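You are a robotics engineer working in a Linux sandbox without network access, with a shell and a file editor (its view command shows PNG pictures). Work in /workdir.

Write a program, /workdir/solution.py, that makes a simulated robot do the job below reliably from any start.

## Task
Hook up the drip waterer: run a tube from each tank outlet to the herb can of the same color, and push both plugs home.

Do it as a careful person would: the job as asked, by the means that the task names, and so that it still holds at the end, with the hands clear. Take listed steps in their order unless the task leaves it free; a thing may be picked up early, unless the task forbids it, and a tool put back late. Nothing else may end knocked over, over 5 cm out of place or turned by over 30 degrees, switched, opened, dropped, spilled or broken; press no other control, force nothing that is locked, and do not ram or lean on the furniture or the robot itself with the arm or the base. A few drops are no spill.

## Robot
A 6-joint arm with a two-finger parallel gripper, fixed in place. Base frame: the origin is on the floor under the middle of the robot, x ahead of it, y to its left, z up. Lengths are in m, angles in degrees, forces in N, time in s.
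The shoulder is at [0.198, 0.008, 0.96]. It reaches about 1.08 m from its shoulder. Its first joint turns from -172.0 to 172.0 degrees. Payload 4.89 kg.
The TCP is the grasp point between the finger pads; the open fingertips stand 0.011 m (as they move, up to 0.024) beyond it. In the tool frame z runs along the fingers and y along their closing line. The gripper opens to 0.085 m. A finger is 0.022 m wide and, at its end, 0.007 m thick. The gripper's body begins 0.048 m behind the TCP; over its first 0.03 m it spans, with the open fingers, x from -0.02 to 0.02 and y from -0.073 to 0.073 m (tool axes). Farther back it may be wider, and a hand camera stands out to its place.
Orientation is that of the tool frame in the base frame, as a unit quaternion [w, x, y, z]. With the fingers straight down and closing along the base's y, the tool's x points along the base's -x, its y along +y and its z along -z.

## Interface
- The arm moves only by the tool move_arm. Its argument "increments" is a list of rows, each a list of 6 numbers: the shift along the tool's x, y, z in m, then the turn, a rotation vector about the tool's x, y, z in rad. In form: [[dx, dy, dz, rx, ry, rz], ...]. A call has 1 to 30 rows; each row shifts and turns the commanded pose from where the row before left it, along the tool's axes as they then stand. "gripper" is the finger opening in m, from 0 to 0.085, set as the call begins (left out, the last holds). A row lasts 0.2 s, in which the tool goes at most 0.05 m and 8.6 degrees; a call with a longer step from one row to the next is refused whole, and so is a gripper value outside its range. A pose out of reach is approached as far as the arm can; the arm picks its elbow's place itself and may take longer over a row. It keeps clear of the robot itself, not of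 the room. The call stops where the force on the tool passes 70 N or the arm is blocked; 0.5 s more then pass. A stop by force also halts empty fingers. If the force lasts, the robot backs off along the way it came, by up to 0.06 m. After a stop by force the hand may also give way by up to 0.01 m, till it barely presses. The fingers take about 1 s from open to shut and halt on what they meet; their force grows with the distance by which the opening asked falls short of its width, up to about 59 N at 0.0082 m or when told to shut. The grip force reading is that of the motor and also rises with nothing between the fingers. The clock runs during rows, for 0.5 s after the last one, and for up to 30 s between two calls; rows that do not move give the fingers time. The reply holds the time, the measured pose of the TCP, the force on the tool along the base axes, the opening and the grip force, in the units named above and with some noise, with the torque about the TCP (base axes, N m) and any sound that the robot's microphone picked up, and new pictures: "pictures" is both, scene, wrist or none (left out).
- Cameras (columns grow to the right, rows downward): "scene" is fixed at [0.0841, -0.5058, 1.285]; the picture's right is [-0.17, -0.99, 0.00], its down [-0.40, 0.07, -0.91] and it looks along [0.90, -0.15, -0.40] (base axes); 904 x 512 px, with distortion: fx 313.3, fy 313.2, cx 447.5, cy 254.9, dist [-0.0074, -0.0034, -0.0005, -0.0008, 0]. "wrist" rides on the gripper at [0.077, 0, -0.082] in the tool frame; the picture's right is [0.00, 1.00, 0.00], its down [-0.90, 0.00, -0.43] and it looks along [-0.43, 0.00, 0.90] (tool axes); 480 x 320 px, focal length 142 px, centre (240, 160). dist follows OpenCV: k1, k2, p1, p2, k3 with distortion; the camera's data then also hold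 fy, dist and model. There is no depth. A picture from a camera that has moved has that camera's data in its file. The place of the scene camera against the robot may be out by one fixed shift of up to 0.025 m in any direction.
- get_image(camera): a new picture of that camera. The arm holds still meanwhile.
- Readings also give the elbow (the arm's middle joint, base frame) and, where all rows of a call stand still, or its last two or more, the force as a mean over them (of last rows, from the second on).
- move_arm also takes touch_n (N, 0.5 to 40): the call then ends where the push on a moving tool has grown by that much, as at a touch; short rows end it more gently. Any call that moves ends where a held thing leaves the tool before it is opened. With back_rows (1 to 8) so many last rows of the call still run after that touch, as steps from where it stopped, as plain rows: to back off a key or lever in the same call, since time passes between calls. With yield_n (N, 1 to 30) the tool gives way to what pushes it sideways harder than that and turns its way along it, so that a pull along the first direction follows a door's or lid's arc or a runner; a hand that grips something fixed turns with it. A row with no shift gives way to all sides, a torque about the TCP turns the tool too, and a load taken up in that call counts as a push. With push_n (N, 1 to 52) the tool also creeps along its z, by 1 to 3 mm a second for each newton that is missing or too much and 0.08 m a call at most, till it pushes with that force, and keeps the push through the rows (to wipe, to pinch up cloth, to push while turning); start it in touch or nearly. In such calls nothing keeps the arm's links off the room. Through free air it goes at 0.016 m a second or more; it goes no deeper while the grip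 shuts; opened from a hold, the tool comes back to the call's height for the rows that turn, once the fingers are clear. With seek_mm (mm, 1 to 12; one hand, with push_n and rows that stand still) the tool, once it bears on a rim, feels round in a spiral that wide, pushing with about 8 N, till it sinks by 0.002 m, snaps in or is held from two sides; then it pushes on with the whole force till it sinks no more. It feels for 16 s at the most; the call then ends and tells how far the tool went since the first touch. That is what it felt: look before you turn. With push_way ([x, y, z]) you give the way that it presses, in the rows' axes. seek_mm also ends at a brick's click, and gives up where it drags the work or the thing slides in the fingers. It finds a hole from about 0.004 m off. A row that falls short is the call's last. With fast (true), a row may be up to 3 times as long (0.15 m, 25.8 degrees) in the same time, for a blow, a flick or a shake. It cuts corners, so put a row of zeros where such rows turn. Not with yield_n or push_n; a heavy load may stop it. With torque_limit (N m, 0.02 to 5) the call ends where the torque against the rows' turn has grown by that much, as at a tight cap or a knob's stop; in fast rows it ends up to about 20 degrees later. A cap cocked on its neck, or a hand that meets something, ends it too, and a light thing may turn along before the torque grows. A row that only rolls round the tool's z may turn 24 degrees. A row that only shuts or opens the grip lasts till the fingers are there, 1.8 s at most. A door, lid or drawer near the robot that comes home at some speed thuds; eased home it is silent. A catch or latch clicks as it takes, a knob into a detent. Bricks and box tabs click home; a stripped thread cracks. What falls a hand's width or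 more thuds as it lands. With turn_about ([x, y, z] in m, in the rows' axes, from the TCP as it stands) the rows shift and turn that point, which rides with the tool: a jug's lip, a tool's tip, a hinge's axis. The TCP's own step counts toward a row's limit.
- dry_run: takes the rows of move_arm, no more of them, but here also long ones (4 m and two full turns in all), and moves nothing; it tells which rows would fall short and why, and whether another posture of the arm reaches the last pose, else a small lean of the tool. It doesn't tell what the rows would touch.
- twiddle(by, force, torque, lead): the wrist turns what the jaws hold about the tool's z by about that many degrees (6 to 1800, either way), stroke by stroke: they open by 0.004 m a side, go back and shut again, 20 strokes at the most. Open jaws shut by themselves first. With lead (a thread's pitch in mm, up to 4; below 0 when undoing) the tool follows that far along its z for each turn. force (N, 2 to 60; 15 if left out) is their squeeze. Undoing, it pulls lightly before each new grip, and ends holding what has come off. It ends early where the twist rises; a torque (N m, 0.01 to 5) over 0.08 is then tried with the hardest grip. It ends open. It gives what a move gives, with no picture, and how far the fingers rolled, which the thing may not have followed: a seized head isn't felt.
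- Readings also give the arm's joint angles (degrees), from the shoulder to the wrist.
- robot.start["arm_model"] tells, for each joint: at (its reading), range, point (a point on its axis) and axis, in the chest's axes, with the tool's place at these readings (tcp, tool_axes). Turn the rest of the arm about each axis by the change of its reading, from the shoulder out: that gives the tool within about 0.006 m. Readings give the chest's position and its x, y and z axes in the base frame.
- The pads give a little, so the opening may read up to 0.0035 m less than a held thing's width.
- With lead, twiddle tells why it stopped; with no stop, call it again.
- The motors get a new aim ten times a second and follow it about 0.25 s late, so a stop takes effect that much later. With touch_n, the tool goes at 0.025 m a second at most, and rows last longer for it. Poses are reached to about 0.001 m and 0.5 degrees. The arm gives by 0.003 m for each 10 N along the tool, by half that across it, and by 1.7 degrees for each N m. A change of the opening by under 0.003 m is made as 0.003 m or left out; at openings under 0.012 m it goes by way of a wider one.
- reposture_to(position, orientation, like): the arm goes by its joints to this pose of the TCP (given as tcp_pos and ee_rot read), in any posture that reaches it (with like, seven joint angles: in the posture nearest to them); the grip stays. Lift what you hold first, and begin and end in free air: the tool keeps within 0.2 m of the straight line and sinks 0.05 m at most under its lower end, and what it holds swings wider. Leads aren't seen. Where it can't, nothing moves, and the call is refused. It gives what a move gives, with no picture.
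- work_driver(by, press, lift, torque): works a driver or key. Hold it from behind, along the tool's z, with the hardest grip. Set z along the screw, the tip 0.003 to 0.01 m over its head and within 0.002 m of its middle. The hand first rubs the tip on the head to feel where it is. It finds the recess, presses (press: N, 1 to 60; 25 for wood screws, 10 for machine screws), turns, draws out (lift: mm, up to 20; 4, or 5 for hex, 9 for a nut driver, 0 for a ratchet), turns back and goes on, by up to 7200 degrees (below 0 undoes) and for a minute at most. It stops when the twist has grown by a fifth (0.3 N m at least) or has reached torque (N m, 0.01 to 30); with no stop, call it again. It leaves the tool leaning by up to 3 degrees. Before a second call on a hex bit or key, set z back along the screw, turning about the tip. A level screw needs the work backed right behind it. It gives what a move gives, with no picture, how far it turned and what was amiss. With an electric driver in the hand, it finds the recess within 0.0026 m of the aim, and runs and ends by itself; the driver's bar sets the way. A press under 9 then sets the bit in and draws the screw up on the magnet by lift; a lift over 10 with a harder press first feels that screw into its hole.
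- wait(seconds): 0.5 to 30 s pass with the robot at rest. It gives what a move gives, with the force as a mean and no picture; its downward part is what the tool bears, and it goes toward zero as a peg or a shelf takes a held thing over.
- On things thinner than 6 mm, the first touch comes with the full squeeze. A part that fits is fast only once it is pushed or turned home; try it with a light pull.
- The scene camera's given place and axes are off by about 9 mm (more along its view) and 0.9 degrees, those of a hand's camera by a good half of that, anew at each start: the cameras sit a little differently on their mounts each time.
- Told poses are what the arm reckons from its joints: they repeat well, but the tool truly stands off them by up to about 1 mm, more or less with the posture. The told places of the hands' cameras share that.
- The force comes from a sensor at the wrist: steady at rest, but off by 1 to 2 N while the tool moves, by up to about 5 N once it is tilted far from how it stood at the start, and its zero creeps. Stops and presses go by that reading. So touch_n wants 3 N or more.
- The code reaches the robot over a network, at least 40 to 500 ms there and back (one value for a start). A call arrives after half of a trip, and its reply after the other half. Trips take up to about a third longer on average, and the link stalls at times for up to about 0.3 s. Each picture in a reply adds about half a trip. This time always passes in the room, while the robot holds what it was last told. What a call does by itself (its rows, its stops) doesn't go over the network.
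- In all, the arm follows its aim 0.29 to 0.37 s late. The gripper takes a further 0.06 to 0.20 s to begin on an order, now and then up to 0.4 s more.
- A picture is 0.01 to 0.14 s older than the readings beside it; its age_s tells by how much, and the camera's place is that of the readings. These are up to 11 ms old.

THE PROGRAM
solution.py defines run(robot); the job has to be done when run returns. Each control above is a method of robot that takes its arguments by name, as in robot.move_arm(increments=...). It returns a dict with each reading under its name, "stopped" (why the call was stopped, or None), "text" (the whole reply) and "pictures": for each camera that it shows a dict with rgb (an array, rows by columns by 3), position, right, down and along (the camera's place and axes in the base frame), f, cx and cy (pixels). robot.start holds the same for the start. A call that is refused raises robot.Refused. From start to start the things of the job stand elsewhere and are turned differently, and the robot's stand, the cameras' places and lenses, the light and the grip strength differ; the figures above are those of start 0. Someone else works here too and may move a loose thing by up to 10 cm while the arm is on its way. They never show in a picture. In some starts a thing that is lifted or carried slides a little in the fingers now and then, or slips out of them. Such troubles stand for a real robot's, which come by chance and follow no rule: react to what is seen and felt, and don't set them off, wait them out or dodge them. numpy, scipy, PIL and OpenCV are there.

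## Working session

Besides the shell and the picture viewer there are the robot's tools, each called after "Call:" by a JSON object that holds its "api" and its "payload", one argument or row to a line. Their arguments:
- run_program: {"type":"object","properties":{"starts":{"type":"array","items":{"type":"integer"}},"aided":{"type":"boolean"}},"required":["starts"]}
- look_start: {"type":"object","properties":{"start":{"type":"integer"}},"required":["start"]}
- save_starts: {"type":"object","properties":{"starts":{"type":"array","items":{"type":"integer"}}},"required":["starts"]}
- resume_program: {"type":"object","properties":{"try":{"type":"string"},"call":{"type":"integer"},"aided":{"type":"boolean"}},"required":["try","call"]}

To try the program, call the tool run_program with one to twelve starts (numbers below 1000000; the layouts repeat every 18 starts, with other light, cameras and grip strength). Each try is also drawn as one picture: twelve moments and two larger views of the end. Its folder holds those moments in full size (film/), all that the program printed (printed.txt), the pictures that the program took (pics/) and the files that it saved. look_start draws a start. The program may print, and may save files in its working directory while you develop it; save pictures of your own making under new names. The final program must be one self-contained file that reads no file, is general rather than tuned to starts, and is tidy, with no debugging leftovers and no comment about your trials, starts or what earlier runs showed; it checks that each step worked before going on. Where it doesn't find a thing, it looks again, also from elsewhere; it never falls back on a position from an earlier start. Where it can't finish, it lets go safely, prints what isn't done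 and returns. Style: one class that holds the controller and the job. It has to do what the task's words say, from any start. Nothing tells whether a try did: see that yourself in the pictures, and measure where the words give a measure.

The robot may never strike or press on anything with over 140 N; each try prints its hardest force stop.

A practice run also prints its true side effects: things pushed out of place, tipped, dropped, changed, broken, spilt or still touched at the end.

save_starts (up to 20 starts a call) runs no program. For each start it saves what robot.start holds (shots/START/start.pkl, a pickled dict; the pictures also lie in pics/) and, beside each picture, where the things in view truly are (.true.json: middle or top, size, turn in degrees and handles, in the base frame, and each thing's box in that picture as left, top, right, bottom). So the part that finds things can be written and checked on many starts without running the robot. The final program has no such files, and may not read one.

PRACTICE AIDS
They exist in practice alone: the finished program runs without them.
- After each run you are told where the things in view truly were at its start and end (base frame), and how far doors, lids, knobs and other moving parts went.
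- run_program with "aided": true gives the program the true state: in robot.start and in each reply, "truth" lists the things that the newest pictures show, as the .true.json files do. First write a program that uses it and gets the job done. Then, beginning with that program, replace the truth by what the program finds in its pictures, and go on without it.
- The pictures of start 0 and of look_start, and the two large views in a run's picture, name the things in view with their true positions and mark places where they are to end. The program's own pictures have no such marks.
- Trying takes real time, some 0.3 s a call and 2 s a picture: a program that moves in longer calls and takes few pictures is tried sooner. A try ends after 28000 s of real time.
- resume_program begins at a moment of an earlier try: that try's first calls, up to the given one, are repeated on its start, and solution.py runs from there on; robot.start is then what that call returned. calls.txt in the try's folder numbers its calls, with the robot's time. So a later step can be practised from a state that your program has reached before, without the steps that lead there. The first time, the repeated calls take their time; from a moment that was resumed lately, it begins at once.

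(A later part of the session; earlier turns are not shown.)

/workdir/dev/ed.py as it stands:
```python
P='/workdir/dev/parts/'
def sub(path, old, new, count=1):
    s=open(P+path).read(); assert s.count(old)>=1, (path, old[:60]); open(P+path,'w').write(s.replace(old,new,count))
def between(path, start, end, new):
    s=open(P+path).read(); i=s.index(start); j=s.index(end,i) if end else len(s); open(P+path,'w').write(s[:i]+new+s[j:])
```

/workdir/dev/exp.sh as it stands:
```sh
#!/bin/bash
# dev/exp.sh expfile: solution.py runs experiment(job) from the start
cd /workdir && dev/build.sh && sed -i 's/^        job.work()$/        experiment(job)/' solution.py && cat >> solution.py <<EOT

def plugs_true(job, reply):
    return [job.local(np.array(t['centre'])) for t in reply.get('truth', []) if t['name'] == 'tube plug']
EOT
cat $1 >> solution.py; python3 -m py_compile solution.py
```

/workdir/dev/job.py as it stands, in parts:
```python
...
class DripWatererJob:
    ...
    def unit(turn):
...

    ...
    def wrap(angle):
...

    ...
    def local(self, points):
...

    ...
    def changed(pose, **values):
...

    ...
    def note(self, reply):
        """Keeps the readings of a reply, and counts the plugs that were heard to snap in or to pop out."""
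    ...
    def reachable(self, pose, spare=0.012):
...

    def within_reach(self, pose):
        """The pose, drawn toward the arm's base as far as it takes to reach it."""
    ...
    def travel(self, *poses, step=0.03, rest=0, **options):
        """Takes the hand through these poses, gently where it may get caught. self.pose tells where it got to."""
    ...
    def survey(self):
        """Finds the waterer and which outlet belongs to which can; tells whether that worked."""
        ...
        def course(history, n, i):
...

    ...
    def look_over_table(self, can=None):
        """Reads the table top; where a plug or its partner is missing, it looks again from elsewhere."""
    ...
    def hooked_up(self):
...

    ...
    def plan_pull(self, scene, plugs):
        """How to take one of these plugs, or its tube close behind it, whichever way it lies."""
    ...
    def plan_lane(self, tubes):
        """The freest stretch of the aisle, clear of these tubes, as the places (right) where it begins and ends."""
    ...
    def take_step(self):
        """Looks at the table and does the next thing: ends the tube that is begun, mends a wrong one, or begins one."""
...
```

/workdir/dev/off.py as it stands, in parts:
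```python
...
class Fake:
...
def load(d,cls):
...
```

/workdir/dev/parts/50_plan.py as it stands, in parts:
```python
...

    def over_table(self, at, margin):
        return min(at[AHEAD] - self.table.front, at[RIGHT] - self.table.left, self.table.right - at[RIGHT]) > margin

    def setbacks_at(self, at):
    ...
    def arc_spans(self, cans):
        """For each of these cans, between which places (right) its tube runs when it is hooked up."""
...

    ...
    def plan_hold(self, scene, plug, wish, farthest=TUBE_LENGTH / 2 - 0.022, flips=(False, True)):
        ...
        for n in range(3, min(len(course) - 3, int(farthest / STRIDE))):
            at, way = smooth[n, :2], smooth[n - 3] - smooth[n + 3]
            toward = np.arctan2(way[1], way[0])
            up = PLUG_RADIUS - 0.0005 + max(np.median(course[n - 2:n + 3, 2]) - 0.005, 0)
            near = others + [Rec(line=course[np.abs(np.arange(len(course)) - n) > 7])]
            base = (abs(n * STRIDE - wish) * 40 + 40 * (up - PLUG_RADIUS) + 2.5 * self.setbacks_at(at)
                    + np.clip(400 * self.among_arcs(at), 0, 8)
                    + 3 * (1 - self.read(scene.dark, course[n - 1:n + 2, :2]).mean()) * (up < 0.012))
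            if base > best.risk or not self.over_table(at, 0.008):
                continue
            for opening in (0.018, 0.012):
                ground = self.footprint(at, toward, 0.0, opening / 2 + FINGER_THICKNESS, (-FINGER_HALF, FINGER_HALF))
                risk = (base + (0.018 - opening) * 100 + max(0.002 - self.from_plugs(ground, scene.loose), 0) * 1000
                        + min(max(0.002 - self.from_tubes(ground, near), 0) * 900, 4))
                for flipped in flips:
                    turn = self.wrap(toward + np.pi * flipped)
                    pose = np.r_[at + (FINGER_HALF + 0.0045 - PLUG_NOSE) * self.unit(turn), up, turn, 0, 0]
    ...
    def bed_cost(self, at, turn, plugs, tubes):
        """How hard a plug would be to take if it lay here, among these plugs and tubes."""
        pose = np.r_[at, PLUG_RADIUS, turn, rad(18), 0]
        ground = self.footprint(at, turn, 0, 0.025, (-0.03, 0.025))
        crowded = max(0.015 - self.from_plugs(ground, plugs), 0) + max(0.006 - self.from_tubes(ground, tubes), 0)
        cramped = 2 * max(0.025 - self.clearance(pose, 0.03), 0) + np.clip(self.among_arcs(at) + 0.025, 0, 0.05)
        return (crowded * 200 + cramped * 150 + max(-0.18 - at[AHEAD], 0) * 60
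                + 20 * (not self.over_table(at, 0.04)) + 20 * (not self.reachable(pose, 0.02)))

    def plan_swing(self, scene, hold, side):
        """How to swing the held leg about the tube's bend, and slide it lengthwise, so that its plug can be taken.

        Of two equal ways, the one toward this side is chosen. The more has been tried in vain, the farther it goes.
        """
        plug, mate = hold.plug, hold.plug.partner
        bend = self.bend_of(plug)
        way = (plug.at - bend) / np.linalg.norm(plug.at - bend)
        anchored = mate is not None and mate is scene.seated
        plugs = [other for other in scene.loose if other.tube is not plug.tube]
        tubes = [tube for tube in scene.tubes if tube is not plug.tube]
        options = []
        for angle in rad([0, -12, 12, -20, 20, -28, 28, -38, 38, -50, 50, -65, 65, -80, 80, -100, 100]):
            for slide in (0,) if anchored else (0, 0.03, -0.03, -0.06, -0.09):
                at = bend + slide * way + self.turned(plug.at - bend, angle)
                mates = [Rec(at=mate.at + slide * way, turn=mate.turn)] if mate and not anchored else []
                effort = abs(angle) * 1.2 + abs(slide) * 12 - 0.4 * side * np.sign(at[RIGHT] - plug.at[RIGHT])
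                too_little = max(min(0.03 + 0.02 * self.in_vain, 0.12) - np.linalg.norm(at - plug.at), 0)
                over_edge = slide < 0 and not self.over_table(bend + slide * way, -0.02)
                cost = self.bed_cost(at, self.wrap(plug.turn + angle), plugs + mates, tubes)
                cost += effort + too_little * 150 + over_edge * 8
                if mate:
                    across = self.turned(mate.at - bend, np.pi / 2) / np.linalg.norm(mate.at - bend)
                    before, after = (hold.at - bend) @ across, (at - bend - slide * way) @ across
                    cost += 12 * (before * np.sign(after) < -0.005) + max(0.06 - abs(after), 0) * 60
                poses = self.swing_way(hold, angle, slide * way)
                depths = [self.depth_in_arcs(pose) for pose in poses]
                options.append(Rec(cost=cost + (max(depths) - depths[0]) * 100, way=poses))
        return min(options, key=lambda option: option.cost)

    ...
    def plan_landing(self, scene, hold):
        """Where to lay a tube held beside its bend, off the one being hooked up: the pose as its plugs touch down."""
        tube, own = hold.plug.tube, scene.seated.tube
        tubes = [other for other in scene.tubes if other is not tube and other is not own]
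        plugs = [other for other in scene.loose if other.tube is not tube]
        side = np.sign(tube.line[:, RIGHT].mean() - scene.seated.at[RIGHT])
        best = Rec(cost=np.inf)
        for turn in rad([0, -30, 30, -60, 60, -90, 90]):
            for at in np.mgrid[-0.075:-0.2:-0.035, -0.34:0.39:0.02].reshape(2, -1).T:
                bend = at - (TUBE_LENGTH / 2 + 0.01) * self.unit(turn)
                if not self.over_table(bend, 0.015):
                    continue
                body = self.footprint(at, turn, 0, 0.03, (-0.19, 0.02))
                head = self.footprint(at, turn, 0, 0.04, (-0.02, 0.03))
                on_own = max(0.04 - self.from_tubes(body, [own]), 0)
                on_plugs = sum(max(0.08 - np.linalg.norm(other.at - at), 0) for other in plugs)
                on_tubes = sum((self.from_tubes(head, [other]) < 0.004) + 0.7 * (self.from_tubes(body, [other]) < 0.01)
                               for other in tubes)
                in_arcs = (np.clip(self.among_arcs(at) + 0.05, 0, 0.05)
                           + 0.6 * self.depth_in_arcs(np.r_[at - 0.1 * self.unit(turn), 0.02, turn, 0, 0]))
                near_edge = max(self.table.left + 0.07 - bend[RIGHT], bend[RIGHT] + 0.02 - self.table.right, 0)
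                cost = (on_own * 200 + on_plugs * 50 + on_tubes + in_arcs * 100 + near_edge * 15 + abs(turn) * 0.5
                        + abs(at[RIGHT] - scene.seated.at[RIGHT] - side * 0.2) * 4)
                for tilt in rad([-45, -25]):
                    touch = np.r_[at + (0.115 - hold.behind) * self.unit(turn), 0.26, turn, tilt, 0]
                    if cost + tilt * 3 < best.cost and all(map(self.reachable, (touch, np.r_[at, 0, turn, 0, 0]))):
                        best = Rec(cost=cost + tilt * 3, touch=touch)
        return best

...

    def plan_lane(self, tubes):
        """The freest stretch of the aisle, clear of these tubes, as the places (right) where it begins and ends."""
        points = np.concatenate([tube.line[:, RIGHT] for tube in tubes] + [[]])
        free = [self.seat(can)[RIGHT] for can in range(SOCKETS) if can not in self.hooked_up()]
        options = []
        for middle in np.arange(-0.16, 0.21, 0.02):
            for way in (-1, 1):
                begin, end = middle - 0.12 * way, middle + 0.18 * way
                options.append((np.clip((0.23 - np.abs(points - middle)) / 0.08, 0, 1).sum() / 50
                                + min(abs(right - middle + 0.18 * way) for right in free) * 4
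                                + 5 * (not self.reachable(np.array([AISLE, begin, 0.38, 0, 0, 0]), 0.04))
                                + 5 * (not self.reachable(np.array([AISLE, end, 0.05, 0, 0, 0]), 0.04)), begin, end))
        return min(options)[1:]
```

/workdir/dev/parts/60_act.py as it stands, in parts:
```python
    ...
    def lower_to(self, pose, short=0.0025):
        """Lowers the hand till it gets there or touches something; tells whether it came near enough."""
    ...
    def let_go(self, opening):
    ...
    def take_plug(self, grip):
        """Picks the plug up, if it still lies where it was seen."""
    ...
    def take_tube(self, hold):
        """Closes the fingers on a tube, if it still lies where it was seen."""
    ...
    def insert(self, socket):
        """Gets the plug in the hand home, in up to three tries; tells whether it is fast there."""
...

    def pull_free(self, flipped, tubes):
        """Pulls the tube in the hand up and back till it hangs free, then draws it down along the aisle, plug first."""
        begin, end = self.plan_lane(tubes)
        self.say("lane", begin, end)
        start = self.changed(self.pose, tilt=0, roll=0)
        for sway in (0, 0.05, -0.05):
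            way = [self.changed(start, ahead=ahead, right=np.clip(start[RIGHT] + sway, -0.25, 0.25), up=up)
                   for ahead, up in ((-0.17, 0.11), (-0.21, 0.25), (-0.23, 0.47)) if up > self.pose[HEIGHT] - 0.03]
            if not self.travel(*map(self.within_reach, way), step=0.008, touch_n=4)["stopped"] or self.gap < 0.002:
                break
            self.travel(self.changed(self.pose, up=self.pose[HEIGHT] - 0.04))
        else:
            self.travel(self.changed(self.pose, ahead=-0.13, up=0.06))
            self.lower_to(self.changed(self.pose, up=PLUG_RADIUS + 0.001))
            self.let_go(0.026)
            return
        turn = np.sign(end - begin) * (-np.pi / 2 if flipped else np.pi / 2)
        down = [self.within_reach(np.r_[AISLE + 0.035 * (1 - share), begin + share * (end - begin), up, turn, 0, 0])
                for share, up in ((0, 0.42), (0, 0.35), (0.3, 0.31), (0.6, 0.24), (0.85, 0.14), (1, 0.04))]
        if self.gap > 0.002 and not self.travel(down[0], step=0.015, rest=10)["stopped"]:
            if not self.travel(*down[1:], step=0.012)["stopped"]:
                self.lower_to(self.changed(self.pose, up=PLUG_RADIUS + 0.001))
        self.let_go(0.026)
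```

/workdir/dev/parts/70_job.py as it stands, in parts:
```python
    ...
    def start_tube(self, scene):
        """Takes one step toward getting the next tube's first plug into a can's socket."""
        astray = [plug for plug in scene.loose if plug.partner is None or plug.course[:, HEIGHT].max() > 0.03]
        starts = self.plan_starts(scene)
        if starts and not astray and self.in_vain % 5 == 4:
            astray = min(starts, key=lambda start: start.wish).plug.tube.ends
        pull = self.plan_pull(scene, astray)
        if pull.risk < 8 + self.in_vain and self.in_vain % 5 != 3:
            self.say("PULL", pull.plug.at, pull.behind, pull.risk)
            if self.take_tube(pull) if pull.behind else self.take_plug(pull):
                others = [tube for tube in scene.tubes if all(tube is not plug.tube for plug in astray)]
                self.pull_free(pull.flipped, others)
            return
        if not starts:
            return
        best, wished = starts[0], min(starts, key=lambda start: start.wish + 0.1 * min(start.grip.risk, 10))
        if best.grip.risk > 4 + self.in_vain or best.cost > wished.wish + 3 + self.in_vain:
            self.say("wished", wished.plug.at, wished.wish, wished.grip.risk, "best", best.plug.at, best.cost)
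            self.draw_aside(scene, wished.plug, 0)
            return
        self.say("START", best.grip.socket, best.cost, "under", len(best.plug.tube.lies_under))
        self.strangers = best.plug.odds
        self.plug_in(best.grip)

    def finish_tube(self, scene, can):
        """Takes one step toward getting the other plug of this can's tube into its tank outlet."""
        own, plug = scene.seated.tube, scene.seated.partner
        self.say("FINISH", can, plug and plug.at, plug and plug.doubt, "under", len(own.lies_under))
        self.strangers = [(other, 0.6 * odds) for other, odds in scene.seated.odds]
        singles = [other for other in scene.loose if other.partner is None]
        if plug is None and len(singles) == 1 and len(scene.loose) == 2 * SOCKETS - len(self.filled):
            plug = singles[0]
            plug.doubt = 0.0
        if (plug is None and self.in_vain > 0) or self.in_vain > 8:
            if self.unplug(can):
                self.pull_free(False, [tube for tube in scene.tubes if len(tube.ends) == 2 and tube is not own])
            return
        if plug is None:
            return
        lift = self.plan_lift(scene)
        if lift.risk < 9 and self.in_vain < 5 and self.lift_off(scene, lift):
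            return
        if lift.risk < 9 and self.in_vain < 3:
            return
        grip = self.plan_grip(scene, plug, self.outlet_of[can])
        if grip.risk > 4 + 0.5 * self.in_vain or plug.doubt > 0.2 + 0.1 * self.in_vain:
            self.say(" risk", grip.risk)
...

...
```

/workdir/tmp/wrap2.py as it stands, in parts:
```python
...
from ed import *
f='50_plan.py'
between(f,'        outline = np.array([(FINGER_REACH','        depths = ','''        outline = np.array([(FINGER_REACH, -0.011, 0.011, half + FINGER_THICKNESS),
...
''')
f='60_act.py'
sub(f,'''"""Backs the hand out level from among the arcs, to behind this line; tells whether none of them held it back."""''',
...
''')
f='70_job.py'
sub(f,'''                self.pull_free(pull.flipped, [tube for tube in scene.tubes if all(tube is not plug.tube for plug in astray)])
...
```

View /workdir/tmp/v.png

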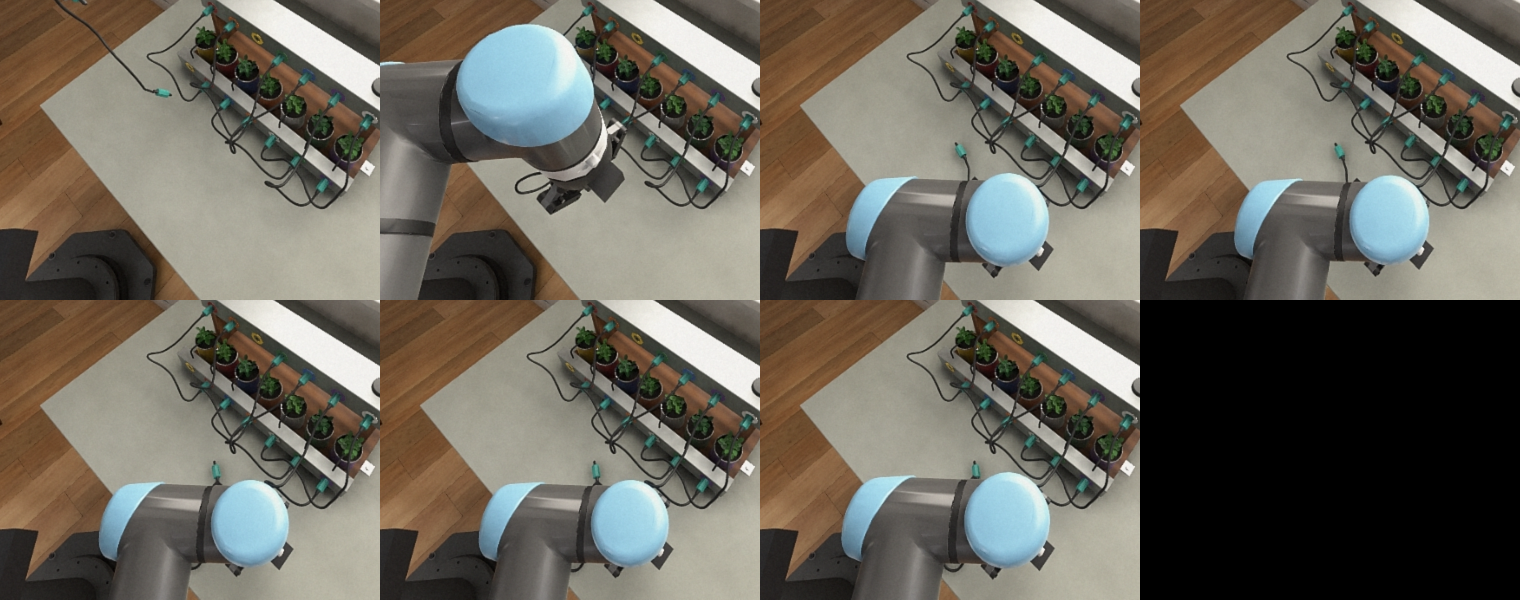

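```bash
cd /workdir && for d in runs/021_* runs/025_* runs/029_*; do echo -n "${d:5}:$(grep -c PULL $d/out.txt)/$(grep -c '] unplug' $d/out.txt)/$(grep -c corrected $d/out.txt) "; done; echo; python3 - <<'EOF'
import glob,pickle,os
for d in sorted(glob.glob('runs/0[12][0-9]_*')+glob.glob('runs/03[01]_*')):
    if not os.path.exists(d+'/log.pkl') or int(d[5:8]) not in (10,11,15,16,21,25,29,30,31): continue
    log=pickle.load(open(d+'/log.pkl','rb'))
    x=[(i,len(k.get('increments',[])),round(log[i-1][2]['finger_gap'],4),r['finger_gap']) for i,(n,k,r) in enumerate(log) if 'left the tool' in str(r.get('stopped'))]
    if x: print(d,x)
EOF
```

```text
021_start0:4/0/0 021_start12:0/0/1 021_start14:0/0/3 021_start17:0/0/1 021_start4:0/0/1 021_start7:0/0/2 025_start18:0/0/1 025_start19:3/0/4 025_start20:0/0/1 025_start21:0/0/1 025_start22:0/0/0 025_start25:3/1/0 025_start28:1/0/1 025_start30:2/0/2 025_start31:0/0/1 025_start32:1/1/1 025_start34:0/0/1 025_start35:0/0/0 029_start36:0/0/0 029_start37:0/0/1 029_start40:0/0/0 029_start41:0/0/0 029_start43:0/0/0 029_start44:0/0/0 029_start46:0/0/0 029_start48:0/0/2 029_start49:0/0/0 029_start50:0/0/1 029_start52:0/0/0 029_start53:0/0/1 
runs/011_start2 [(248, 4, 0.0144, 0.0)]
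runs/025_start19 [(99, 4, 0.0144, 0.0)]
runs/031_start56 [(671, 4, 0.0303, 0.0)]
```

```bash
cd /workdir && python3 - <<'EOF'
import sys; sys.path.insert(0,'dev')
from ed import *
between('60_act.py','    def pull_free(self',None,'''    def land(self, flipped, tubes):
        """Draws the tube that hangs from the hand down along the aisle, plug first and clear of these tubes."""
        begin, end = self.plan_lane(tubes)
        self.say("lane", begin, end)
        turn = np.sign(end - begin) * (-np.pi / 2 if flipped else np.pi / 2)
        down = [self.within_reach(np.r_[AISLE + 0.035 * (1 - share), begin + share * (end - begin), up, turn, 0, 0])
                for share, up in ((0, 0.42), (0, 0.35), (0.3, 0.31), (0.6, 0.24), (0.85, 0.14), (1, 0.04))]
        if not self.travel(down[0], step=0.015, rest=10)["stopped"]:
            self.travel(*down[1:], step=0.012)

    def pull_free(self, flipped, tubes):
        """Pulls the tube in the hand up and back till it hangs free, and lays it down clear of these tubes."""
        start = self.changed(self.pose, tilt=0, roll=0)
        for sway in (0, 0.05, -0.05):
            way = [self.changed(start, ahead=ahead, right=np.clip(start[RIGHT] + sway, -0.25, 0.25), up=up)
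                   for ahead, up in ((-0.17, 0.11), (-0.21, 0.25), (-0.23, 0.47)) if up > self.pose[HEIGHT] - 0.03]
            stopped = self.travel(*map(self.within_reach, way), step=0.008, touch_n=4)["stopped"]
            if self.gap < 0.002:
                return
            if not stopped:
                self.land(flipped, tubes)
                break
            self.travel(self.changed(self.pose, up=self.pose[HEIGHT] - 0.04))
        else:
            self.travel(self.changed(self.pose, ahead=-0.13, up=0.06))
        self.lower_to(self.changed(self.pose, up=PLUG_RADIUS + 0.001))
        self.let_go(0.026)

''')
EOF
cat > tmp/e_land.py <<'EOF'

F = dict(v=0)
class Lander(DripWatererJob):
    def land(self, flipped, tubes):
        begin, end = self.plan_lane(tubes); way = np.sign(end - begin)
        turn = way * (-np.pi / 2 if flipped else np.pi / 2)
        if F['v'] == 0:
            path = [(AISLE + 0.035 * (1 - s), begin + s * (end - begin), up) for s, up in ((0, 0.42), (0, 0.35), (0.3, 0.31), (0.6, 0.24), (0.85, 0.14), (1, 0.04))]
        else:
            path = [(AISLE + 0.035 * (1 - s), end - way * (1 - s) * 0.40, up) for s, up in ((0, 0.42), (0, 0.37), (0.3, 0.325), (0.55, 0.28), (0.78, 0.2), (0.92, 0.12), (1, 0.04))]
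        down = [self.within_reach(np.r_[p, turn, 0, 0]) for p in path]
        F['end'] = end; F['way'] = way
        if not self.travel(down[0], step=0.015, rest=10)["stopped"]:
            self.travel(*down[1:], step=0.012)

def experiment(j):
    j.__class__ = Lander
    j.survey()
    while len(j.hooked_up()) < 5 and len(j.robot.log) < 560:
        before = set(j.filled); j.take_step(); j.in_vain = j.in_vain + 1 if j.filled == before else 0
    rng = np.random.default_rng(1); last = None
    for k in range(19):
        j.puzzled = True
        scene = j.look_over_table()
        if last and scene.loose:
            A = min(scene.loose, key=lambda p: np.linalg.norm(p.at - [AISLE, F['end']])); B = A.partner
            j.say('LANDED', *last, 'n', len(scene.loose), 'B', 'lost' if B is None else np.r_[B.at[0], (B.at[1] - A.at[1]) * F['way']], 'min', A.course[:, 0].min())
        last = None
        if k == 18: break
        astray = [p for p in scene.loose if p.partner is None]
        pulls = [j.plan_pull(scene, [p]) for p in astray or scene.loose]
        pulls = [p for p in pulls if p.risk < 6]
        if not pulls: break
        pull = pulls[rng.integers(len(pulls))]; F['v'] = k % 2
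        if j.take_tube(pull) if pull.behind else j.take_plug(pull):
            j.pull_free(pull.flipped, [t for t in scene.tubes if t is not pull.plug.tube]); last = ('v', F['v'], 'flip', int(pull.flipped), 'behind', pull.behind)
EOF
dev/exp.sh tmp/e_land.py
```

```text
(no output)
```

Call:
{"api": "run_program", "payload": {
  "starts": [74,75,78,81]
}}

```text
start 74: the program ran to its end; ended at 2936 s after 892 calls; force stops 0; side effects: none; picture: runs/033_start74/film.png
truly, at the start (base frame, m): drip tube middle [0.735, -0.123, 0.742]; tube plug middle [0.787, -0.217, 0.747], turned -162.0 degrees; tube plug middle [0.749, -0.229, 0.747], turned -162.0 degrees; drip tube middle [0.55, -0.234, 0.743]; tube plug middle [0.655, -0.254, 0.747], turned -111.0 degrees; tube plug middle [0.641, -0.291, 0.747], turned -111.0 degrees; drip tube middle [0.356, -0.27, 0.743]; tube plug middle [0.447, -0.326, 0.748], turned -132.0 degrees; tube plug middle [0.421, -0.356, 0.747], turned -132.0 degrees; drip tube middle [0.455, -0.324, 0.743]; tube plug middle [0.52, -0.41, 0.747], turned -153.0 degrees; tube plug middle [0.484, -0.428, 0.747], turned -153.0 degrees; drip tube middle [0.321, -0.401, 0.743]; tube plug middle [0.411, -0.46, 0.747], turned -134.0 degrees; tube plug middle [0.383, -0.488, 0.747], turned -134.0 degrees; drip tube middle [0.272, -0.501, 0.743]
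truly, at the end (base frame, m): drip tube middle [0.171, -0.536, 0.744]; tube plug middle [0.312, -0.476, 0.748], turned -90.0 degrees; tube plug middle [0.155, -0.693, 0.749], turned -170.0 degrees; drip tube middle [0.473, -0.435, 0.842]; tube plug middle [0.531, -0.558, 0.898], turned -136.0 degrees; tube plug middle [0.55, -0.397, 0.774], turned -134.0 degrees; drip tube middle [0.569, -0.361, 0.822]; tube plug middle [0.667, -0.422, 0.898], turned -135.0 degrees; tube plug middle [0.506, -0.441, 0.774], turned -137.0 degrees; drip tube middle [0.386, -0.528, 0.836]; tube plug middle [0.441, -0.648, 0.898], turned -136.0 degrees; tube plug middle [0.46, -0.487, 0.774], turned -134.0 degrees; drip tube middle [0.439, -0.33, 0.744]; tube plug middle [0.613, -0.319, 0.748], turned -111.0 degrees; tube plug middle [0.306, -0.442, 0.749], turned 150.0 degrees; drip tube middle [0.466, -0.47, 0.834]

start 75: the program ran to its end; ended at 2710 s after 855 calls; force stops 0; side effects: none; picture: runs/033_start75/film.png
truly, at the start (base frame, m): drip tube middle [0.572, -0.274, 0.743]; tube plug middle [0.642, -0.355, 0.747], turned -150.0 degrees; tube plug middle [0.608, -0.375, 0.747], turned -150.0 degrees; drip tube middle [0.47, -0.283, 0.743]; tube plug middle [0.53, -0.372, 0.747], turned -156.0 degrees; tube plug middle [0.493, -0.388, 0.747], turned -156.0 degrees; drip tube middle [0.426, -0.414, 0.743]; tube plug middle [0.52, -0.464, 0.747], turned -128.0 degrees; tube plug middle [0.496, -0.496, 0.747], turned -128.0 degrees; drip tube middle [0.359, -0.457, 0.743]; tube plug middle [0.436, -0.532, 0.747], turned -145.0 degrees; tube plug middle [0.404, -0.555, 0.747], turned -145.0 degrees; drip tube middle [0.29, -0.492, 0.743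]; tube plug middle [0.339, -0.588, 0.747], turned -164.0 degrees; tube plug middle [0.3, -0.599, 0.747], turned -164.0 degrees; drip tube middle [0.164, -0.605, 0.743]
truly, at the end (base frame, m): drip tube middle [0.498, -0.483, 0.843]; tube plug middle [0.551, -0.608, 0.898], turned -136.0 degrees; tube plug middle [0.57, -0.447, 0.774], turned -134.0 degrees; drip tube middle [0.556, -0.434, 0.837]; tube plug middle [0.641, -0.518, 0.898], turned -135.0 degrees; tube plug middle [0.525, -0.492, 0.774], turned -135.0 degrees; drip tube middle [0.415, -0.588, 0.836]; tube plug middle [0.461, -0.699, 0.898], turned -136.0 degrees; tube plug middle [0.48, -0.538, 0.774], turned -134.0 degrees; drip tube middle [0.423, -0.393, 0.745]; tube plug middle [0.534, -0.285, 0.749], turned -52.0 degrees; tube plug middle [0.462, -0.538, 0.748], turned -139.0 degrees; drip tube middle [0.471, -0.511, 0.841]; tube plug middle [0.435, -0.583, 0.774], turned -136.0 degrees; tube plug middle [0.596, -0.563, 0.898], turned -134.0 degrees; drip tube middle [0.301, -0.673, 0.826]

start 78: the program ran to its end; ended at 3019 s after 869 calls; force stops 0; side effects: dr tube5 a on the floor; dr tube5 b on the floor; dr tube6 a on the floor; dr tube6 b on the floor; picture: runs/033_start78/film.png
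truly, at the start (base frame, m): drip tube middle [0.69, -0.241, 0.743]; tube plug middle [0.783, -0.295, 0.747], turned -131.0 degrees; tube plug middle [0.757, -0.325, 0.747], turned -131.0 degrees; drip tube middle [0.557, -0.264, 0.743]; tube plug middle [0.625, -0.347, 0.747], turned -151.0 degrees; tube plug middle [0.59, -0.366, 0.747], turned -151.0 degrees; drip tube middle [0.497, -0.344, 0.743]; tube plug middle [0.577, -0.415, 0.747], turned -142.0 degrees; tube plug middle [0.546, -0.439, 0.747], turned -142.0 degrees; drip tube middle [0.436, -0.405, 0.743]; tube plug middle [0.508, -0.484, 0.747], turned -149.0 degrees; tube plug middle [0.474, -0.505, 0.747], turned -149.0 degrees; drip tube middle [0.325, -0.416, 0.743]; tube plug middle [0.386, -0.504, 0.747], turned -156.0 degrees; tube plug middle [0.349, -0.52, 0.747], turned -156.0 degrees; drip tube middle [0.304, -0.515, 0.743]
truly, at the end (base frame, m): drip tube middle [0.565, -0.417, 0.84]; tube plug middle [0.622, -0.538, 0.898], turned -136.0 degrees; tube plug middle [0.641, -0.377, 0.774], turned -134.0 degrees; drip tube middle [0.477, -0.507, 0.837]; tube plug middle [0.531, -0.628, 0.898], turned -137.0 degrees; tube plug middle [0.55, -0.466, 0.774], turned -134.0 degrees; drip tube middle [0.568, -0.432, 0.834]; tube plug middle [0.667, -0.492, 0.898], turned -135.0 degrees; tube plug middle [0.506, -0.512, 0.774], turned -135.0 degrees; drip tube middle [0.383, -0.597, 0.841]; tube plug middle [0.441, -0.719, 0.898], turned -135.0 degrees; tube plug middle [0.46, -0.558, 0.774], turned -134.0 degrees; drip tube middle [0.623, -0.371, 0.847]; tube plug middle [0.596, -0.421, 0.774], turned -136.0 degrees; tube plug middle [0.712, -0.447, 0.898], turned -134.0 degrees; tube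 plug middle [0.433, -0.094, 0.008], turned -120.0 degrees

start 81: the program ran to its end; ended at 2913 s after 907 calls; force stops 0; side effects: none; picture: runs/033_start81/film.png
truly, at the start (base frame, m): drip tube middle [0.032, 0.841, 0.743]; tube plug middle [0.134, 0.874, 0.747], turned -83.0 degrees; tube plug middle [0.139, 0.834, 0.747], turned -83.0 degrees; drip tube middle [0.102, 0.694, 0.743]; tube plug middle [0.186, 0.76, 0.747], turned -63.0 degrees; tube plug middle [0.205, 0.725, 0.747], turned -63.0 degrees; drip tube middle [0.148, 0.628, 0.743]; tube plug middle [0.237, 0.688, 0.747], turned -67.0 degrees; tube plug middle [0.253, 0.651, 0.747], turned -67.0 degrees; drip tube middle [0.256, 0.568, 0.743]; tube plug middle [0.325, 0.65, 0.747], turned -51.0 degrees; tube plug middle [0.351, 0.62, 0.747], turned -51.0 degrees; drip tube middle [0.311, 0.478, 0.743]; tube plug middle [0.385, 0.556, 0.747], turned -54.0 degrees; tube plug middle [0.409, 0.523, 0.747], turned -54.0 degrees; drip tube middle [0.421, 0.417, 0.743]
truly, at the end (base frame, m): drip tube middle [0.28, 0.713, 0.839]; tube plug middle [0.396, 0.763, 0.898], turned -46.0 degrees; tube plug middle [0.236, 0.782, 0.774], turned -44.0 degrees; drip tube middle [0.223, 0.771, 0.838]; tube plug middle [0.306, 0.853, 0.898], turned -45.0 degrees; tube plug middle [0.281, 0.737, 0.774], turned -45.0 degrees; drip tube middle [0.462, 0.53, 0.834]; tube plug middle [0.578, 0.582, 0.898], turned -46.0 degrees; tube plug middle [0.417, 0.601, 0.774], turned -44.0 degrees; drip tube middle [0.215, 0.628, 0.745]; tube plug middle [0.393, 0.6, 0.748], turned -89.0 degrees; drip tube middle [0.387, 0.612, 0.837]; tube plug middle [0.326, 0.692, 0.774], turned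 -45.0 degrees; drip tube middle [0.298, 0.686, 0.842]; tube plug middle [0.371, 0.647, 0.774], turned -46.0 degrees; tube plug middle [0.352, 0.808, 0.898], turned -44.0 degrees
```

```bash
cd /workdir; for v in 0 1; do echo "variant $v"; grep -h "LANDED v $v" runs/033_*/out.txt | sed -E 's/.*flip //; s/behind //; s/ +/ /g; s/0\././g; s/\[ /[/; s/(\.[0-9][0-9])[0-9]+/\1/g' | tr '\n' '|'; echo; done; grep -E "LANDED|lane|FAILED|look" runs/033_start78/out.txt | tail -22 | cut -c1-110; python3 dev/judge.py runs/033_* | cut -c1-250
```

```text
variant 0
0 .03 n 4 B [-.26 -.25] min -.25|0 .0 n 4 B [-.02 -.28] min -.18|0 .08 n 3 B lost min -.27|0 .0 n 4 B [-.12 -.27] min -.26|0 .0 n 4 B [-.02 -.25] min -.19|0 .07 n 4 B [-.13 -.19] min -.25|0 .0 n 4 B [-.03 -.29] min -.19|0 .0 n 4 B [-.02 -.25] min -.19|0 .07 n 4 B [-.12 -.26] min -.23|0 .03 n 4 B [-.03 -.08] min -.21|0 .10 n 3 B lost min -.09|0 .05 n 4 B [-.17 .00] min -.21|1 .0 n 4 B [-.28 -.23] min -.26|1 .0 n 4 B [-.12 -.01] min -.19|0 .0 n 4 B [-.13 -.23] min -.13|0 .0 n 3 B lost min -.26|1 .0 n 3 B lost min -.27|1 .0 n 4 B [-.03 -.24] min -.20|0 .04 n 4 B [-.11 .00] min -.15|0 .0 n 4 B [-.05 -.31] min -.19|0 .03 n 4 B [-.13 .02] min -.15|1 .0 n 3 B lost min -.28|0 .0 n 4 B [-.17 -.31] min -.16|1 .0 n 3 B lost min -.28|1 .0 n 4 B [-.03 -.18] min -.22|0 .0 n 4 B [-.10 -.34] min -.20|0 .09 n 2 B [-.15 -.33] min -.20|0 .06 n 4 B [-.06 -.31] min -.19|0 .03 n 4 B [-.02 -.21] min -.20|1 .0 n 4 B [-.01 -.25] min -.19|0 .07 n 4 B [-.19 -.01] min -.22|0 .0 n 4 B [-.01 -.29] min -.18|0 .0 n 4 B [-.25 -.14] min -.23|0 .0 n 4 B [-.22 -.31] min -.21|1 .0 n 4 B [-.02 -.28] min -.18|1 .0 n 3 B lost min -.28|
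variant 1
1 .0 n 3 B lost min -.28|0 .0 n 3 B lost min -.27|0 .0 n 4 B [-.01 -.18] min -.19|0 .0 n 4 B [-.01 -.25 ] min -.20|0 .0 n 4 B [-.02 -.26] min -.19|0 .0 n 4 B [-.02 -.25] min -.19|0 .0 n 4 B [-.02 -.30] min -.17|0 .0 n 4 B [.01 -.13] min -.16|0 .0 n 4 B [-.28 -.07] min -.26|0 .03 n 4 B [-.21 -.04] min -.18|1 .0 n 4 B [-.26 -.19] min -.24|1 .07 n 3 B lost min -.27|1 .0 n 3 B lost min -.27|0 .0 n 4 B [-.26 -.26] min -.24|0 .0 n 4 B [-.23 -.14] min -.21|0 .0 n 4 B [-.02 -.22] min -.20|1 .0 n 3 B lost min -.27|0 .05 n 4 B [-.00 -.12] min -.18|1 .04 n 4 B [-.22 -.15] min -.20|0 .0 n 4 B [-.05 -.28] min -.20|0 .04 n 4 B [-.10 -.29 ] min -.16|0 .0 n 4 B [-.08 -.36] min -.15|1 .0 n 4 B [-.02 -.30] min -.17|0 .0 n 3 B lost min -.15|0 .0 n 4 B [-.07 -.26] min -.23|0 .0 n 4 B [-.27 -.25] min -.25|0 .0 n 4 B [-.07 -.29] min -.22|0 .0 n 4 B [-.10 -.34] min -.20|0 .0 n 4 B [-.08 -.33] min -.19|0 .0 n 3 B lost min -.16|1 .0 n 4 B [-.19 -.34] min -.18|0 .0 n 4 B [-.07 -.28] min -.22|0 .0 n 4 B [-.02 -.32 ] min -.16|
[601] LANDED v 0 flip 0 behind 0.0 n 4 B [-0.175 -0.311] min -0.1642
[625] look 4 costs [26. 23.] doubt [0. 0.] top [0.011 0.011] under []
[625] LANDED v 1 flip 0 behind 0.046 n 4 B [-0.102 -0.29 ] min -0.1655
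[649] look 3 costs [22.] doubt [0.] top [0.011] under []
[660] look 3 costs [23.] doubt [0.] top [0.011] under []
[660] LANDED v 0 flip 1 behind 0.0 n 3 B lost min -0.2819
[685] look 4 costs [25. 23.] doubt [0. 0.] top [0.024 0.011] under []
[685] LANDED v 1 flip 0 behind 0.0 n 4 B [-0.084 -0.363] min -0.1525
[710] look 4 costs [34. 15.] doubt [0. 0.] top [0.011 0.01 ] under []
[710] LANDED v 0 flip 1 behind 0.0 n 4 B [-0.032 -0.182] min -0.2286
[735] look 4 costs [22. 15.] doubt [0. 0.] top [0.011 0.01 ] under []
[735] LANDED v 1 flip 1 behind 0.0 n 4 B [-0.024 -0.304] min -0.173
[760] look 4 costs [18. 20.] doubt [0. 0.] top [0.008 0.014] under [((0.2), (-0.07))]
[760] LANDED v 0 flip 0 behind 0.0 n 4 B [-0.104 -0.345] min -0.2042
[786] look 3 costs [19.] doubt [0.] top [0.008] under []
[797] look 3 costs [18.] doubt [0.] top [0.008] under []
[797] LANDED v 1 flip 0 behind 0.0 n 3 B lost min -0.1536
[821] look 2 costs [19.] doubt [0.] top [0.007] under []
[832] look 2 costs [18.] doubt [0.] top [0.009] under []
[832] LANDED v 0 flip 0 behind 0.09 n 2 B [-0.151 -0.337] min -0.2059
[858] look 0 costs [] doubt [] top [] under []
[869] look 0 costs [] doubt [] top [] under []
033_start74 calls 893 pairs seen 0 bad [] hard [] heard [] other []
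033_start75 calls 856 pairs seen 0 bad [] hard [] heard [] other []
033_start78 calls 870 pairs seen 0 bad [] hard [] heard [(813, 'thud, thud'), (851, 'thud, thud')] other []
033_start81 calls 908 pairs seen 0 bad [] hard [] heard [] other []
```

```bash
cd /workdir && awk -F'[][]' '$2>=760 && $2<=852' runs/033_start78/out.txt | grep -v look | cut -c1-120; python3 - <<'EOF'
import sys; sys.path.insert(0,'dev')
from off import *; from job import *
np.set_printoptions(precision=3,suppress=True,linewidth=200)
for d,rg in (('runs/033_start78',list(range(803,814))+list(range(838,852))),):
    log=pickle.load(open(d+'/log.pkl','rb')); j=DripWatererJob(Fake(log)); j.mount,j.frame=pickle.load(open(d+'/cal.pkl','rb'))[:2]
    for i in rg:
        n,k,r=log[i]; j.note(r); print(i,len(k['increments']),k.get('gripper'),j.local(j.pos),j.gap,r.get('heard'),str(r['stopped'])[:20])
EOF
python3 dev/view.py 2 0.9 runs/033_start78/map_760.png runs/033_start78/map_797.png runs/033_start78/map_832.png runs/033_start78/map_869.png
```

```text
[760] LANDED v 0 flip 0 behind 0.0 n 4 B [-0.104 -0.345] min -0.2042
[760] pick [-0.149 -0.243] 0.0075 [-65.571   0.      0.   ] 0.03 0.3433
[765]  gap 0.0147 [-0.4   0.44  0.55]
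[797] LANDED v 1 flip 0 behind 0.0 n 3 B lost min -0.1536
[797] hold [-0.105 -0.091  0.007 -0.708  0.     0.   ] 0.09 4.578 0.018
[802]  gap 0.0028
[832] LANDED v 0 flip 0 behind 0.09 n 2 B [-0.151 -0.337] min -0.2059
[832] pick [-0.151  0.38 ] 0.0075 [78.508  0.     0.   ] 0.03 0.4111
[837]  gap 0.0147 [-0.11 -0.13  0.28]
803 30 None [-0.203 -0.088  0.231] 0.0028 None None
804 30 None [-0.231 -0.089  0.465] 0.0028 None None
805 3 None [-0.233 -0.09   0.489] 0.0028 None None
806 20 None [-0.115 -0.035  0.437] 0.0028 None None
807 30 None [-0.142 -0.25   0.212] 0.0028 None None
808 16 None [-0.152 -0.336  0.058] 0.0028 None None
809 1 None [-0.151 -0.336  0.044] 0.0028 None None
810 5 None [-0.15  -0.335  0.026] 0.0028 None None
811 4 0.026 [-0.15  -0.335  0.026] 0.026 None None
812 3 None [-0.15  -0.336  0.061] 0.026 None None
813 7 None [-0.22  -0.336  0.061] 0.026 thud, thud None
838 7 None [-0.151  0.377  0.055] 0.0147 None None
839 30 None [-0.194  0.246  0.209] 0.0147 None None
840 30 None [-0.225  0.246  0.441] 0.0147 None None
841 6 None [-0.23   0.246  0.489] 0.0147 None None
842 30 None [-0.116  0.164  0.438] 0.0147 None None
843 5 None [-0.116  0.164  0.438] 0.0147 None None
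844 30 None [-0.138 -0.089  0.268] 0.0147 None None
845 24 None [-0.151 -0.235  0.057] 0.0147 None None
846 1 None [-0.15  -0.236  0.044] 0.0147 None None
847 5 None [-0.15  -0.236  0.026] 0.0147 None None
848 4 0.026 [-0.15  -0.235  0.026] 0.026 None None
849 3 None [-0.15  -0.236  0.061] 0.026 None None
850 7 None [-0.219 -0.235  0.06 ] 0.026 None None
851 5 None [-0.221 -0.236  0.168] 0.026 thud, thud None
```

View /workdir/tmp/v.png

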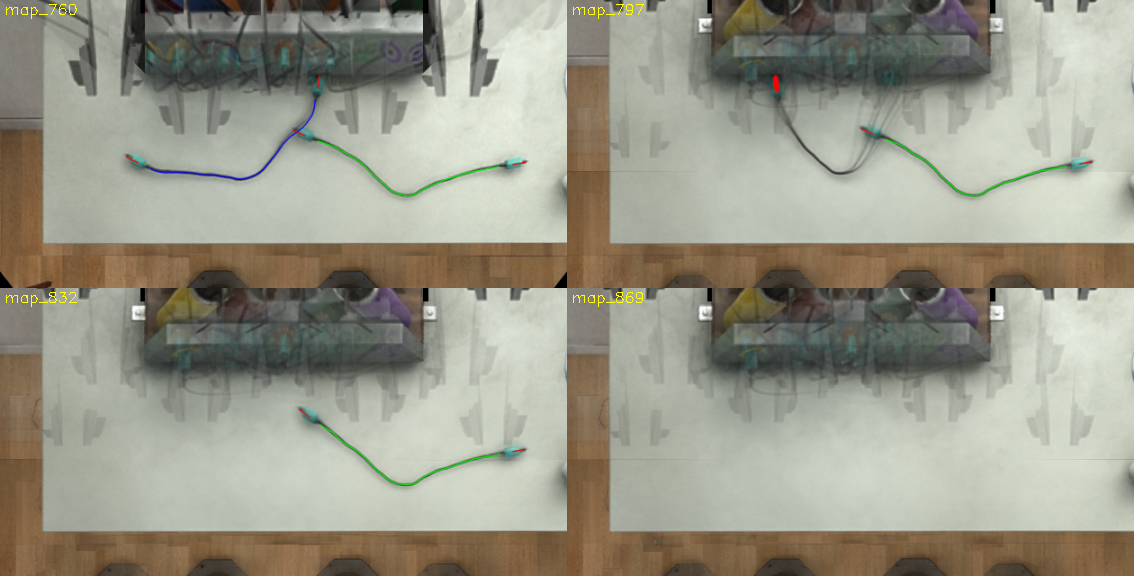

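```bash
cd /workdir && python3 - <<'EOF'
import sys; sys.path.insert(0,'dev')
from ed import *
sub('50_plan.py','''    def over_table(self, at, margin):
        return min(at[AHEAD] - self.table.front, at[RIGHT] - self.table.left, self.table.right - at[RIGHT]) > margin
''','''    def from_edge(self, at):
        return min(at[AHEAD] - self.table.front, at[RIGHT] - self.table.left, self.table.right - at[RIGHT])
''')
sub('50_plan.py','not self.over_table(at, 0.008)','self.from_edge(at) < 0.008')
sub('50_plan.py','(not self.over_table(at, 0.04))','(self.from_edge(at) < 0.04)')
sub('50_plan.py','not self.over_table(bend + slide * way, -0.02)','self.from_edge(bend + slide * way) < -0.02')
sub('50_plan.py','not self.over_table(bend, 0.015)','self.from_edge(bend) < 0.015')
between('50_plan.py','    def plan_lane(self',None,'''    def plan_lane(self, tubes, flipped, behind):
        """The hand's poses as it draws a hanging tube down onto the table, clear of these tubes and of the arcs.

        The plug that touches down first may roll to either side, so the lane slants away from the waterer.
        """
        points = np.concatenate([tube.line[:, :2] for tube in tubes] + [np.empty((0, 2))])
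        spans = self.arc_spans(self.hooked_up())
        size = 1 - behind / TUBE_LENGTH
        options = []
        for heading in rad([-125, -115, -105, -95, 95, 105, 115, 125]):
            along, across = self.unit(heading), self.unit(heading + np.pi / 2)
            turn = self.wrap(heading + np.pi * flipped)
            for end in np.mgrid[-0.22:-0.15:0.03, -0.34:0.39:0.02].reshape(2, -1).T:
                lane = end - np.linspace(0.38, 0, 10)[:, None] * along
                rolled = [lane[2] + side * across for side in (-0.17, 0.17)]
                near_edge = (sum(max(0.03 - self.from_edge(at), 0) for at in rolled if at[RIGHT] < self.table.right)
                             + sum(max(0.06 - self.from_edge(at), 0) for at in (lane[0], end)))
                in_arcs = max([min(ahead + 0.01 - ARC_FRONT, right + 0.02 - low, high + 0.02 - right)
                               for ahead, right in lane for low, high in spans] + [0])
                on_waterer = max(min(lane[0, AHEAD] + 0.05, RAIL_HALF + 0.07 - abs(lane[0, RIGHT])), 0)
                crowding = np.clip((0.12 - cdist(points, lane).min(1)) / 0.08, 0, 1).sum() / 50
                poses = [np.r_[end - (behind + 0.3 * size * left) * along, 0.04 + size * up, turn, 0, 0]
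                         for left, up in ((1, 0.38), (1, 0.31), (0.7, 0.27), (0.4, 0.2), (0.15, 0.1), (0, 0))]
                too_far = not (self.reachable(poses[0], 0.03) and self.reachable(poses[-1], 0.03))
                options.append(Rec(cost=(near_edge + in_arcs + on_waterer) * 80 + crowding + too_far * 20, poses=poses))
        best = min(options, key=lambda option: option.cost)
        self.say("lane", best.poses[0][:2], best.poses[-1][:2], best.cost)
        return [self.within_reach(pose) for pose in best.poses]

''')
between('60_act.py','    def land(self',None,'''    def pull_free(self, tubes, flipped=False, behind=0.0):
        """Pulls the tube in the hand up and back till it hangs free, and lays it down clear of these tubes."""
        start = self.changed(self.pose, tilt=0, roll=0)
        for sway in (0, 0.05, -0.05):
            way = [self.changed(start, ahead=ahead, right=np.clip(start[RIGHT] + sway, -0.25, 0.25), up=up)
                   for ahead, up in ((-0.17, 0.11), (-0.21, 0.25), (-0.23, 0.47)) if up > self.pose[HEIGHT] - 0.03]
            stopped = self.travel(*map(self.within_reach, way), step=0.008, touch_n=4)["stopped"]
            if self.gap < 0.002:
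                return
            if not stopped:
                top, *down = self.plan_lane(tubes, flipped, behind)
                if not self.travel(self.changed(top, up=self.pose[HEIGHT]), top, step=0.015, rest=10)["stopped"]:
                    self.travel(*down, step=0.012)
                break
            self.travel(self.changed(self.pose, up=self.pose[HEIGHT] - 0.04))
        else:
            self.travel(self.changed(self.pose, ahead=-0.13, up=0.06))
        self.lower_to(self.changed(self.pose, up=PLUG_RADIUS + 0.001))
        self.let_go(0.026)

''')
sub('70_job.py','self.pull_free(pull.flipped, others)','self.pull_free(others, pull.flipped, pull.behind)')
sub('70_job.py','self.pull_free(False, [','self.pull_free([',2)
EOF
cat > tmp/e_land.py <<'EOF'

def experiment(j):
    j.survey()
    while len(j.hooked_up()) < 5 and len(j.robot.log) < 560:
        before = set(j.filled); j.take_step(); j.in_vain = j.in_vain + 1 if j.filled == before else 0
    rng = np.random.default_rng(1); last = None
    for k in range(19):
        j.puzzled = True
        scene = j.look_over_table()
        if last and scene.loose:
            A = min(scene.loose, key=lambda p: np.linalg.norm(p.at - end)); B = A.partner
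            j.say('LANDED', *last, 'n', len(scene.loose), 'B', 'lost' if B is None else B.at, 'min', A.course[:, 0].min())
        last = None
        if k == 18: break
        astray = [p for p in scene.loose if p.partner is None]
        pulls = [j.plan_pull(scene, [p]) for p in astray or scene.loose]
        pulls = [p for p in pulls if p.risk < 6]
        if not pulls: break
        pull = pulls[rng.integers(len(pulls))]
        if j.take_tube(pull) if pull.behind else j.take_plug(pull):
            j.pull_free([t for t in scene.tubes if t is not pull.plug.tube], pull.flipped, pull.behind); last = ('flip', int(pull.flipped), 'behind', pull.behind)
            end = j.pose[:2] + pull.behind * j.unit(j.pose[TURN] + np.pi * pull.flipped)
EOF
dev/exp.sh tmp/e_land.py; cat > tmp/lane_t.py <<'EOF'
import sys; sys.path.insert(0,'dev')
from off import *; from job import *
import time
for d in ['runs/033_start74','runs/033_start78','runs/033_start81','runs/029_start49','runs/029_start48']:
    log=pickle.load(open(d+'/log.pkl','rb')); j=DripWatererJob(Fake(log)); j.mount,j.frame=pickle.load(open(d+'/cal.pkl','rb'))[:2]
    j.table=Rec(front=-.283,left=-.403,right=.45); j.outlet_of={0:9,1:7,2:11,3:8,4:13,5:10,6:12}; j.say=lambda *a: print(d[-2:],cans,fl,*[np.round(x,2) for x in a[1:]])
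    for cans in ([3],[0,1,2,3,4],[1,2,3,4,5,6]):
        j.filled=set(cans)|{j.outlet_of[c] for c in cans}
        for fl in (False,True)[:1+(len(cans)==6)]:
            t=time.time(); j.plan_lane([],fl,0.0)
print(time.time()-t)
EOF
python3 tmp/lane_t.py
```

```text
74 [3] False [-0.05  0.25] [-0.22  0.  ] 0.0
74 [0, 1, 2, 3, 4] False [-0.09  0.31] [-0.22  0.04] 0.34
74 [1, 2, 3, 4, 5, 6] False [-0.09  0.31] [-0.22  0.04] 0.34
74 [1, 2, 3, 4, 5, 6] True [-0.09  0.31] [-0.22  0.04] 0.34
78 [3] False [-0.02  0.25] [-0.19  0.  ] 0.0
78 [0, 1, 2, 3, 4] False [-0.09  0.31] [-0.22  0.04] 0.34
78 [1, 2, 3, 4, 5, 6] False [-0.09  0.31] [-0.22  0.04] 0.34
78 [1, 2, 3, 4, 5, 6] True [-0.09  0.31] [-0.22  0.04] 0.34
81 [3] False [-0.05  0.25] [-0.22  0.  ] 0.0
81 [0, 1, 2, 3, 4] False [-0.09  0.31] [-0.22  0.04] 0.34
81 [1, 2, 3, 4, 5, 6] False [-0.09  0.31] [-0.22  0.04] 0.34
81 [1, 2, 3, 4, 5, 6] True [-0.09  0.31] [-0.22  0.04] 0.34
49 [3] False [-0.09 -0.25] [-0.22  0.02] 0.34
49 [0, 1, 2, 3, 4] False [-0.09 -0.27] [-0.22  0.  ] 1.88
49 [1, 2, 3, 4, 5, 6] False [-0.09 -0.27] [-0.22  0.  ] 1.88
49 [1, 2, 3, 4, 5, 6] True [-0.09 -0.27] [-0.22  0.  ] 1.88
48 [3] False [-0.09  0.17] [-0.22 -0.1 ] 0.0
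48 [0, 1, 2, 3, 4] False [-0.09 -0.27] [-0.22  0.  ] 1.88
48 [1, 2, 3, 4, 5, 6] False [-0.09 -0.27] [-0.22  0.  ] 1.88
48 [1, 2, 3, 4, 5, 6] True [-0.09  0.27] [-0.22  0.  ] 1.77
0.43673086166381836
```

```bash
cd /workdir && python3 - <<'EOF'
import sys; sys.path.insert(0,'dev')
from ed import *
sub('60_act.py','''                if not self.travel(self.changed(top, up=self.pose[HEIGHT]), top, step=0.015, rest=10)["stopped"]:
''','''                abreast = self.within_reach(self.changed(top, ahead=self.pose[AHEAD], up=self.pose[HEIGHT]))
                if not self.travel(abreast, top, step=0.015, rest=10)["stopped"]:
''')
EOF
dev/exp.sh tmp/e_land.py
```

```text
(no output)
```

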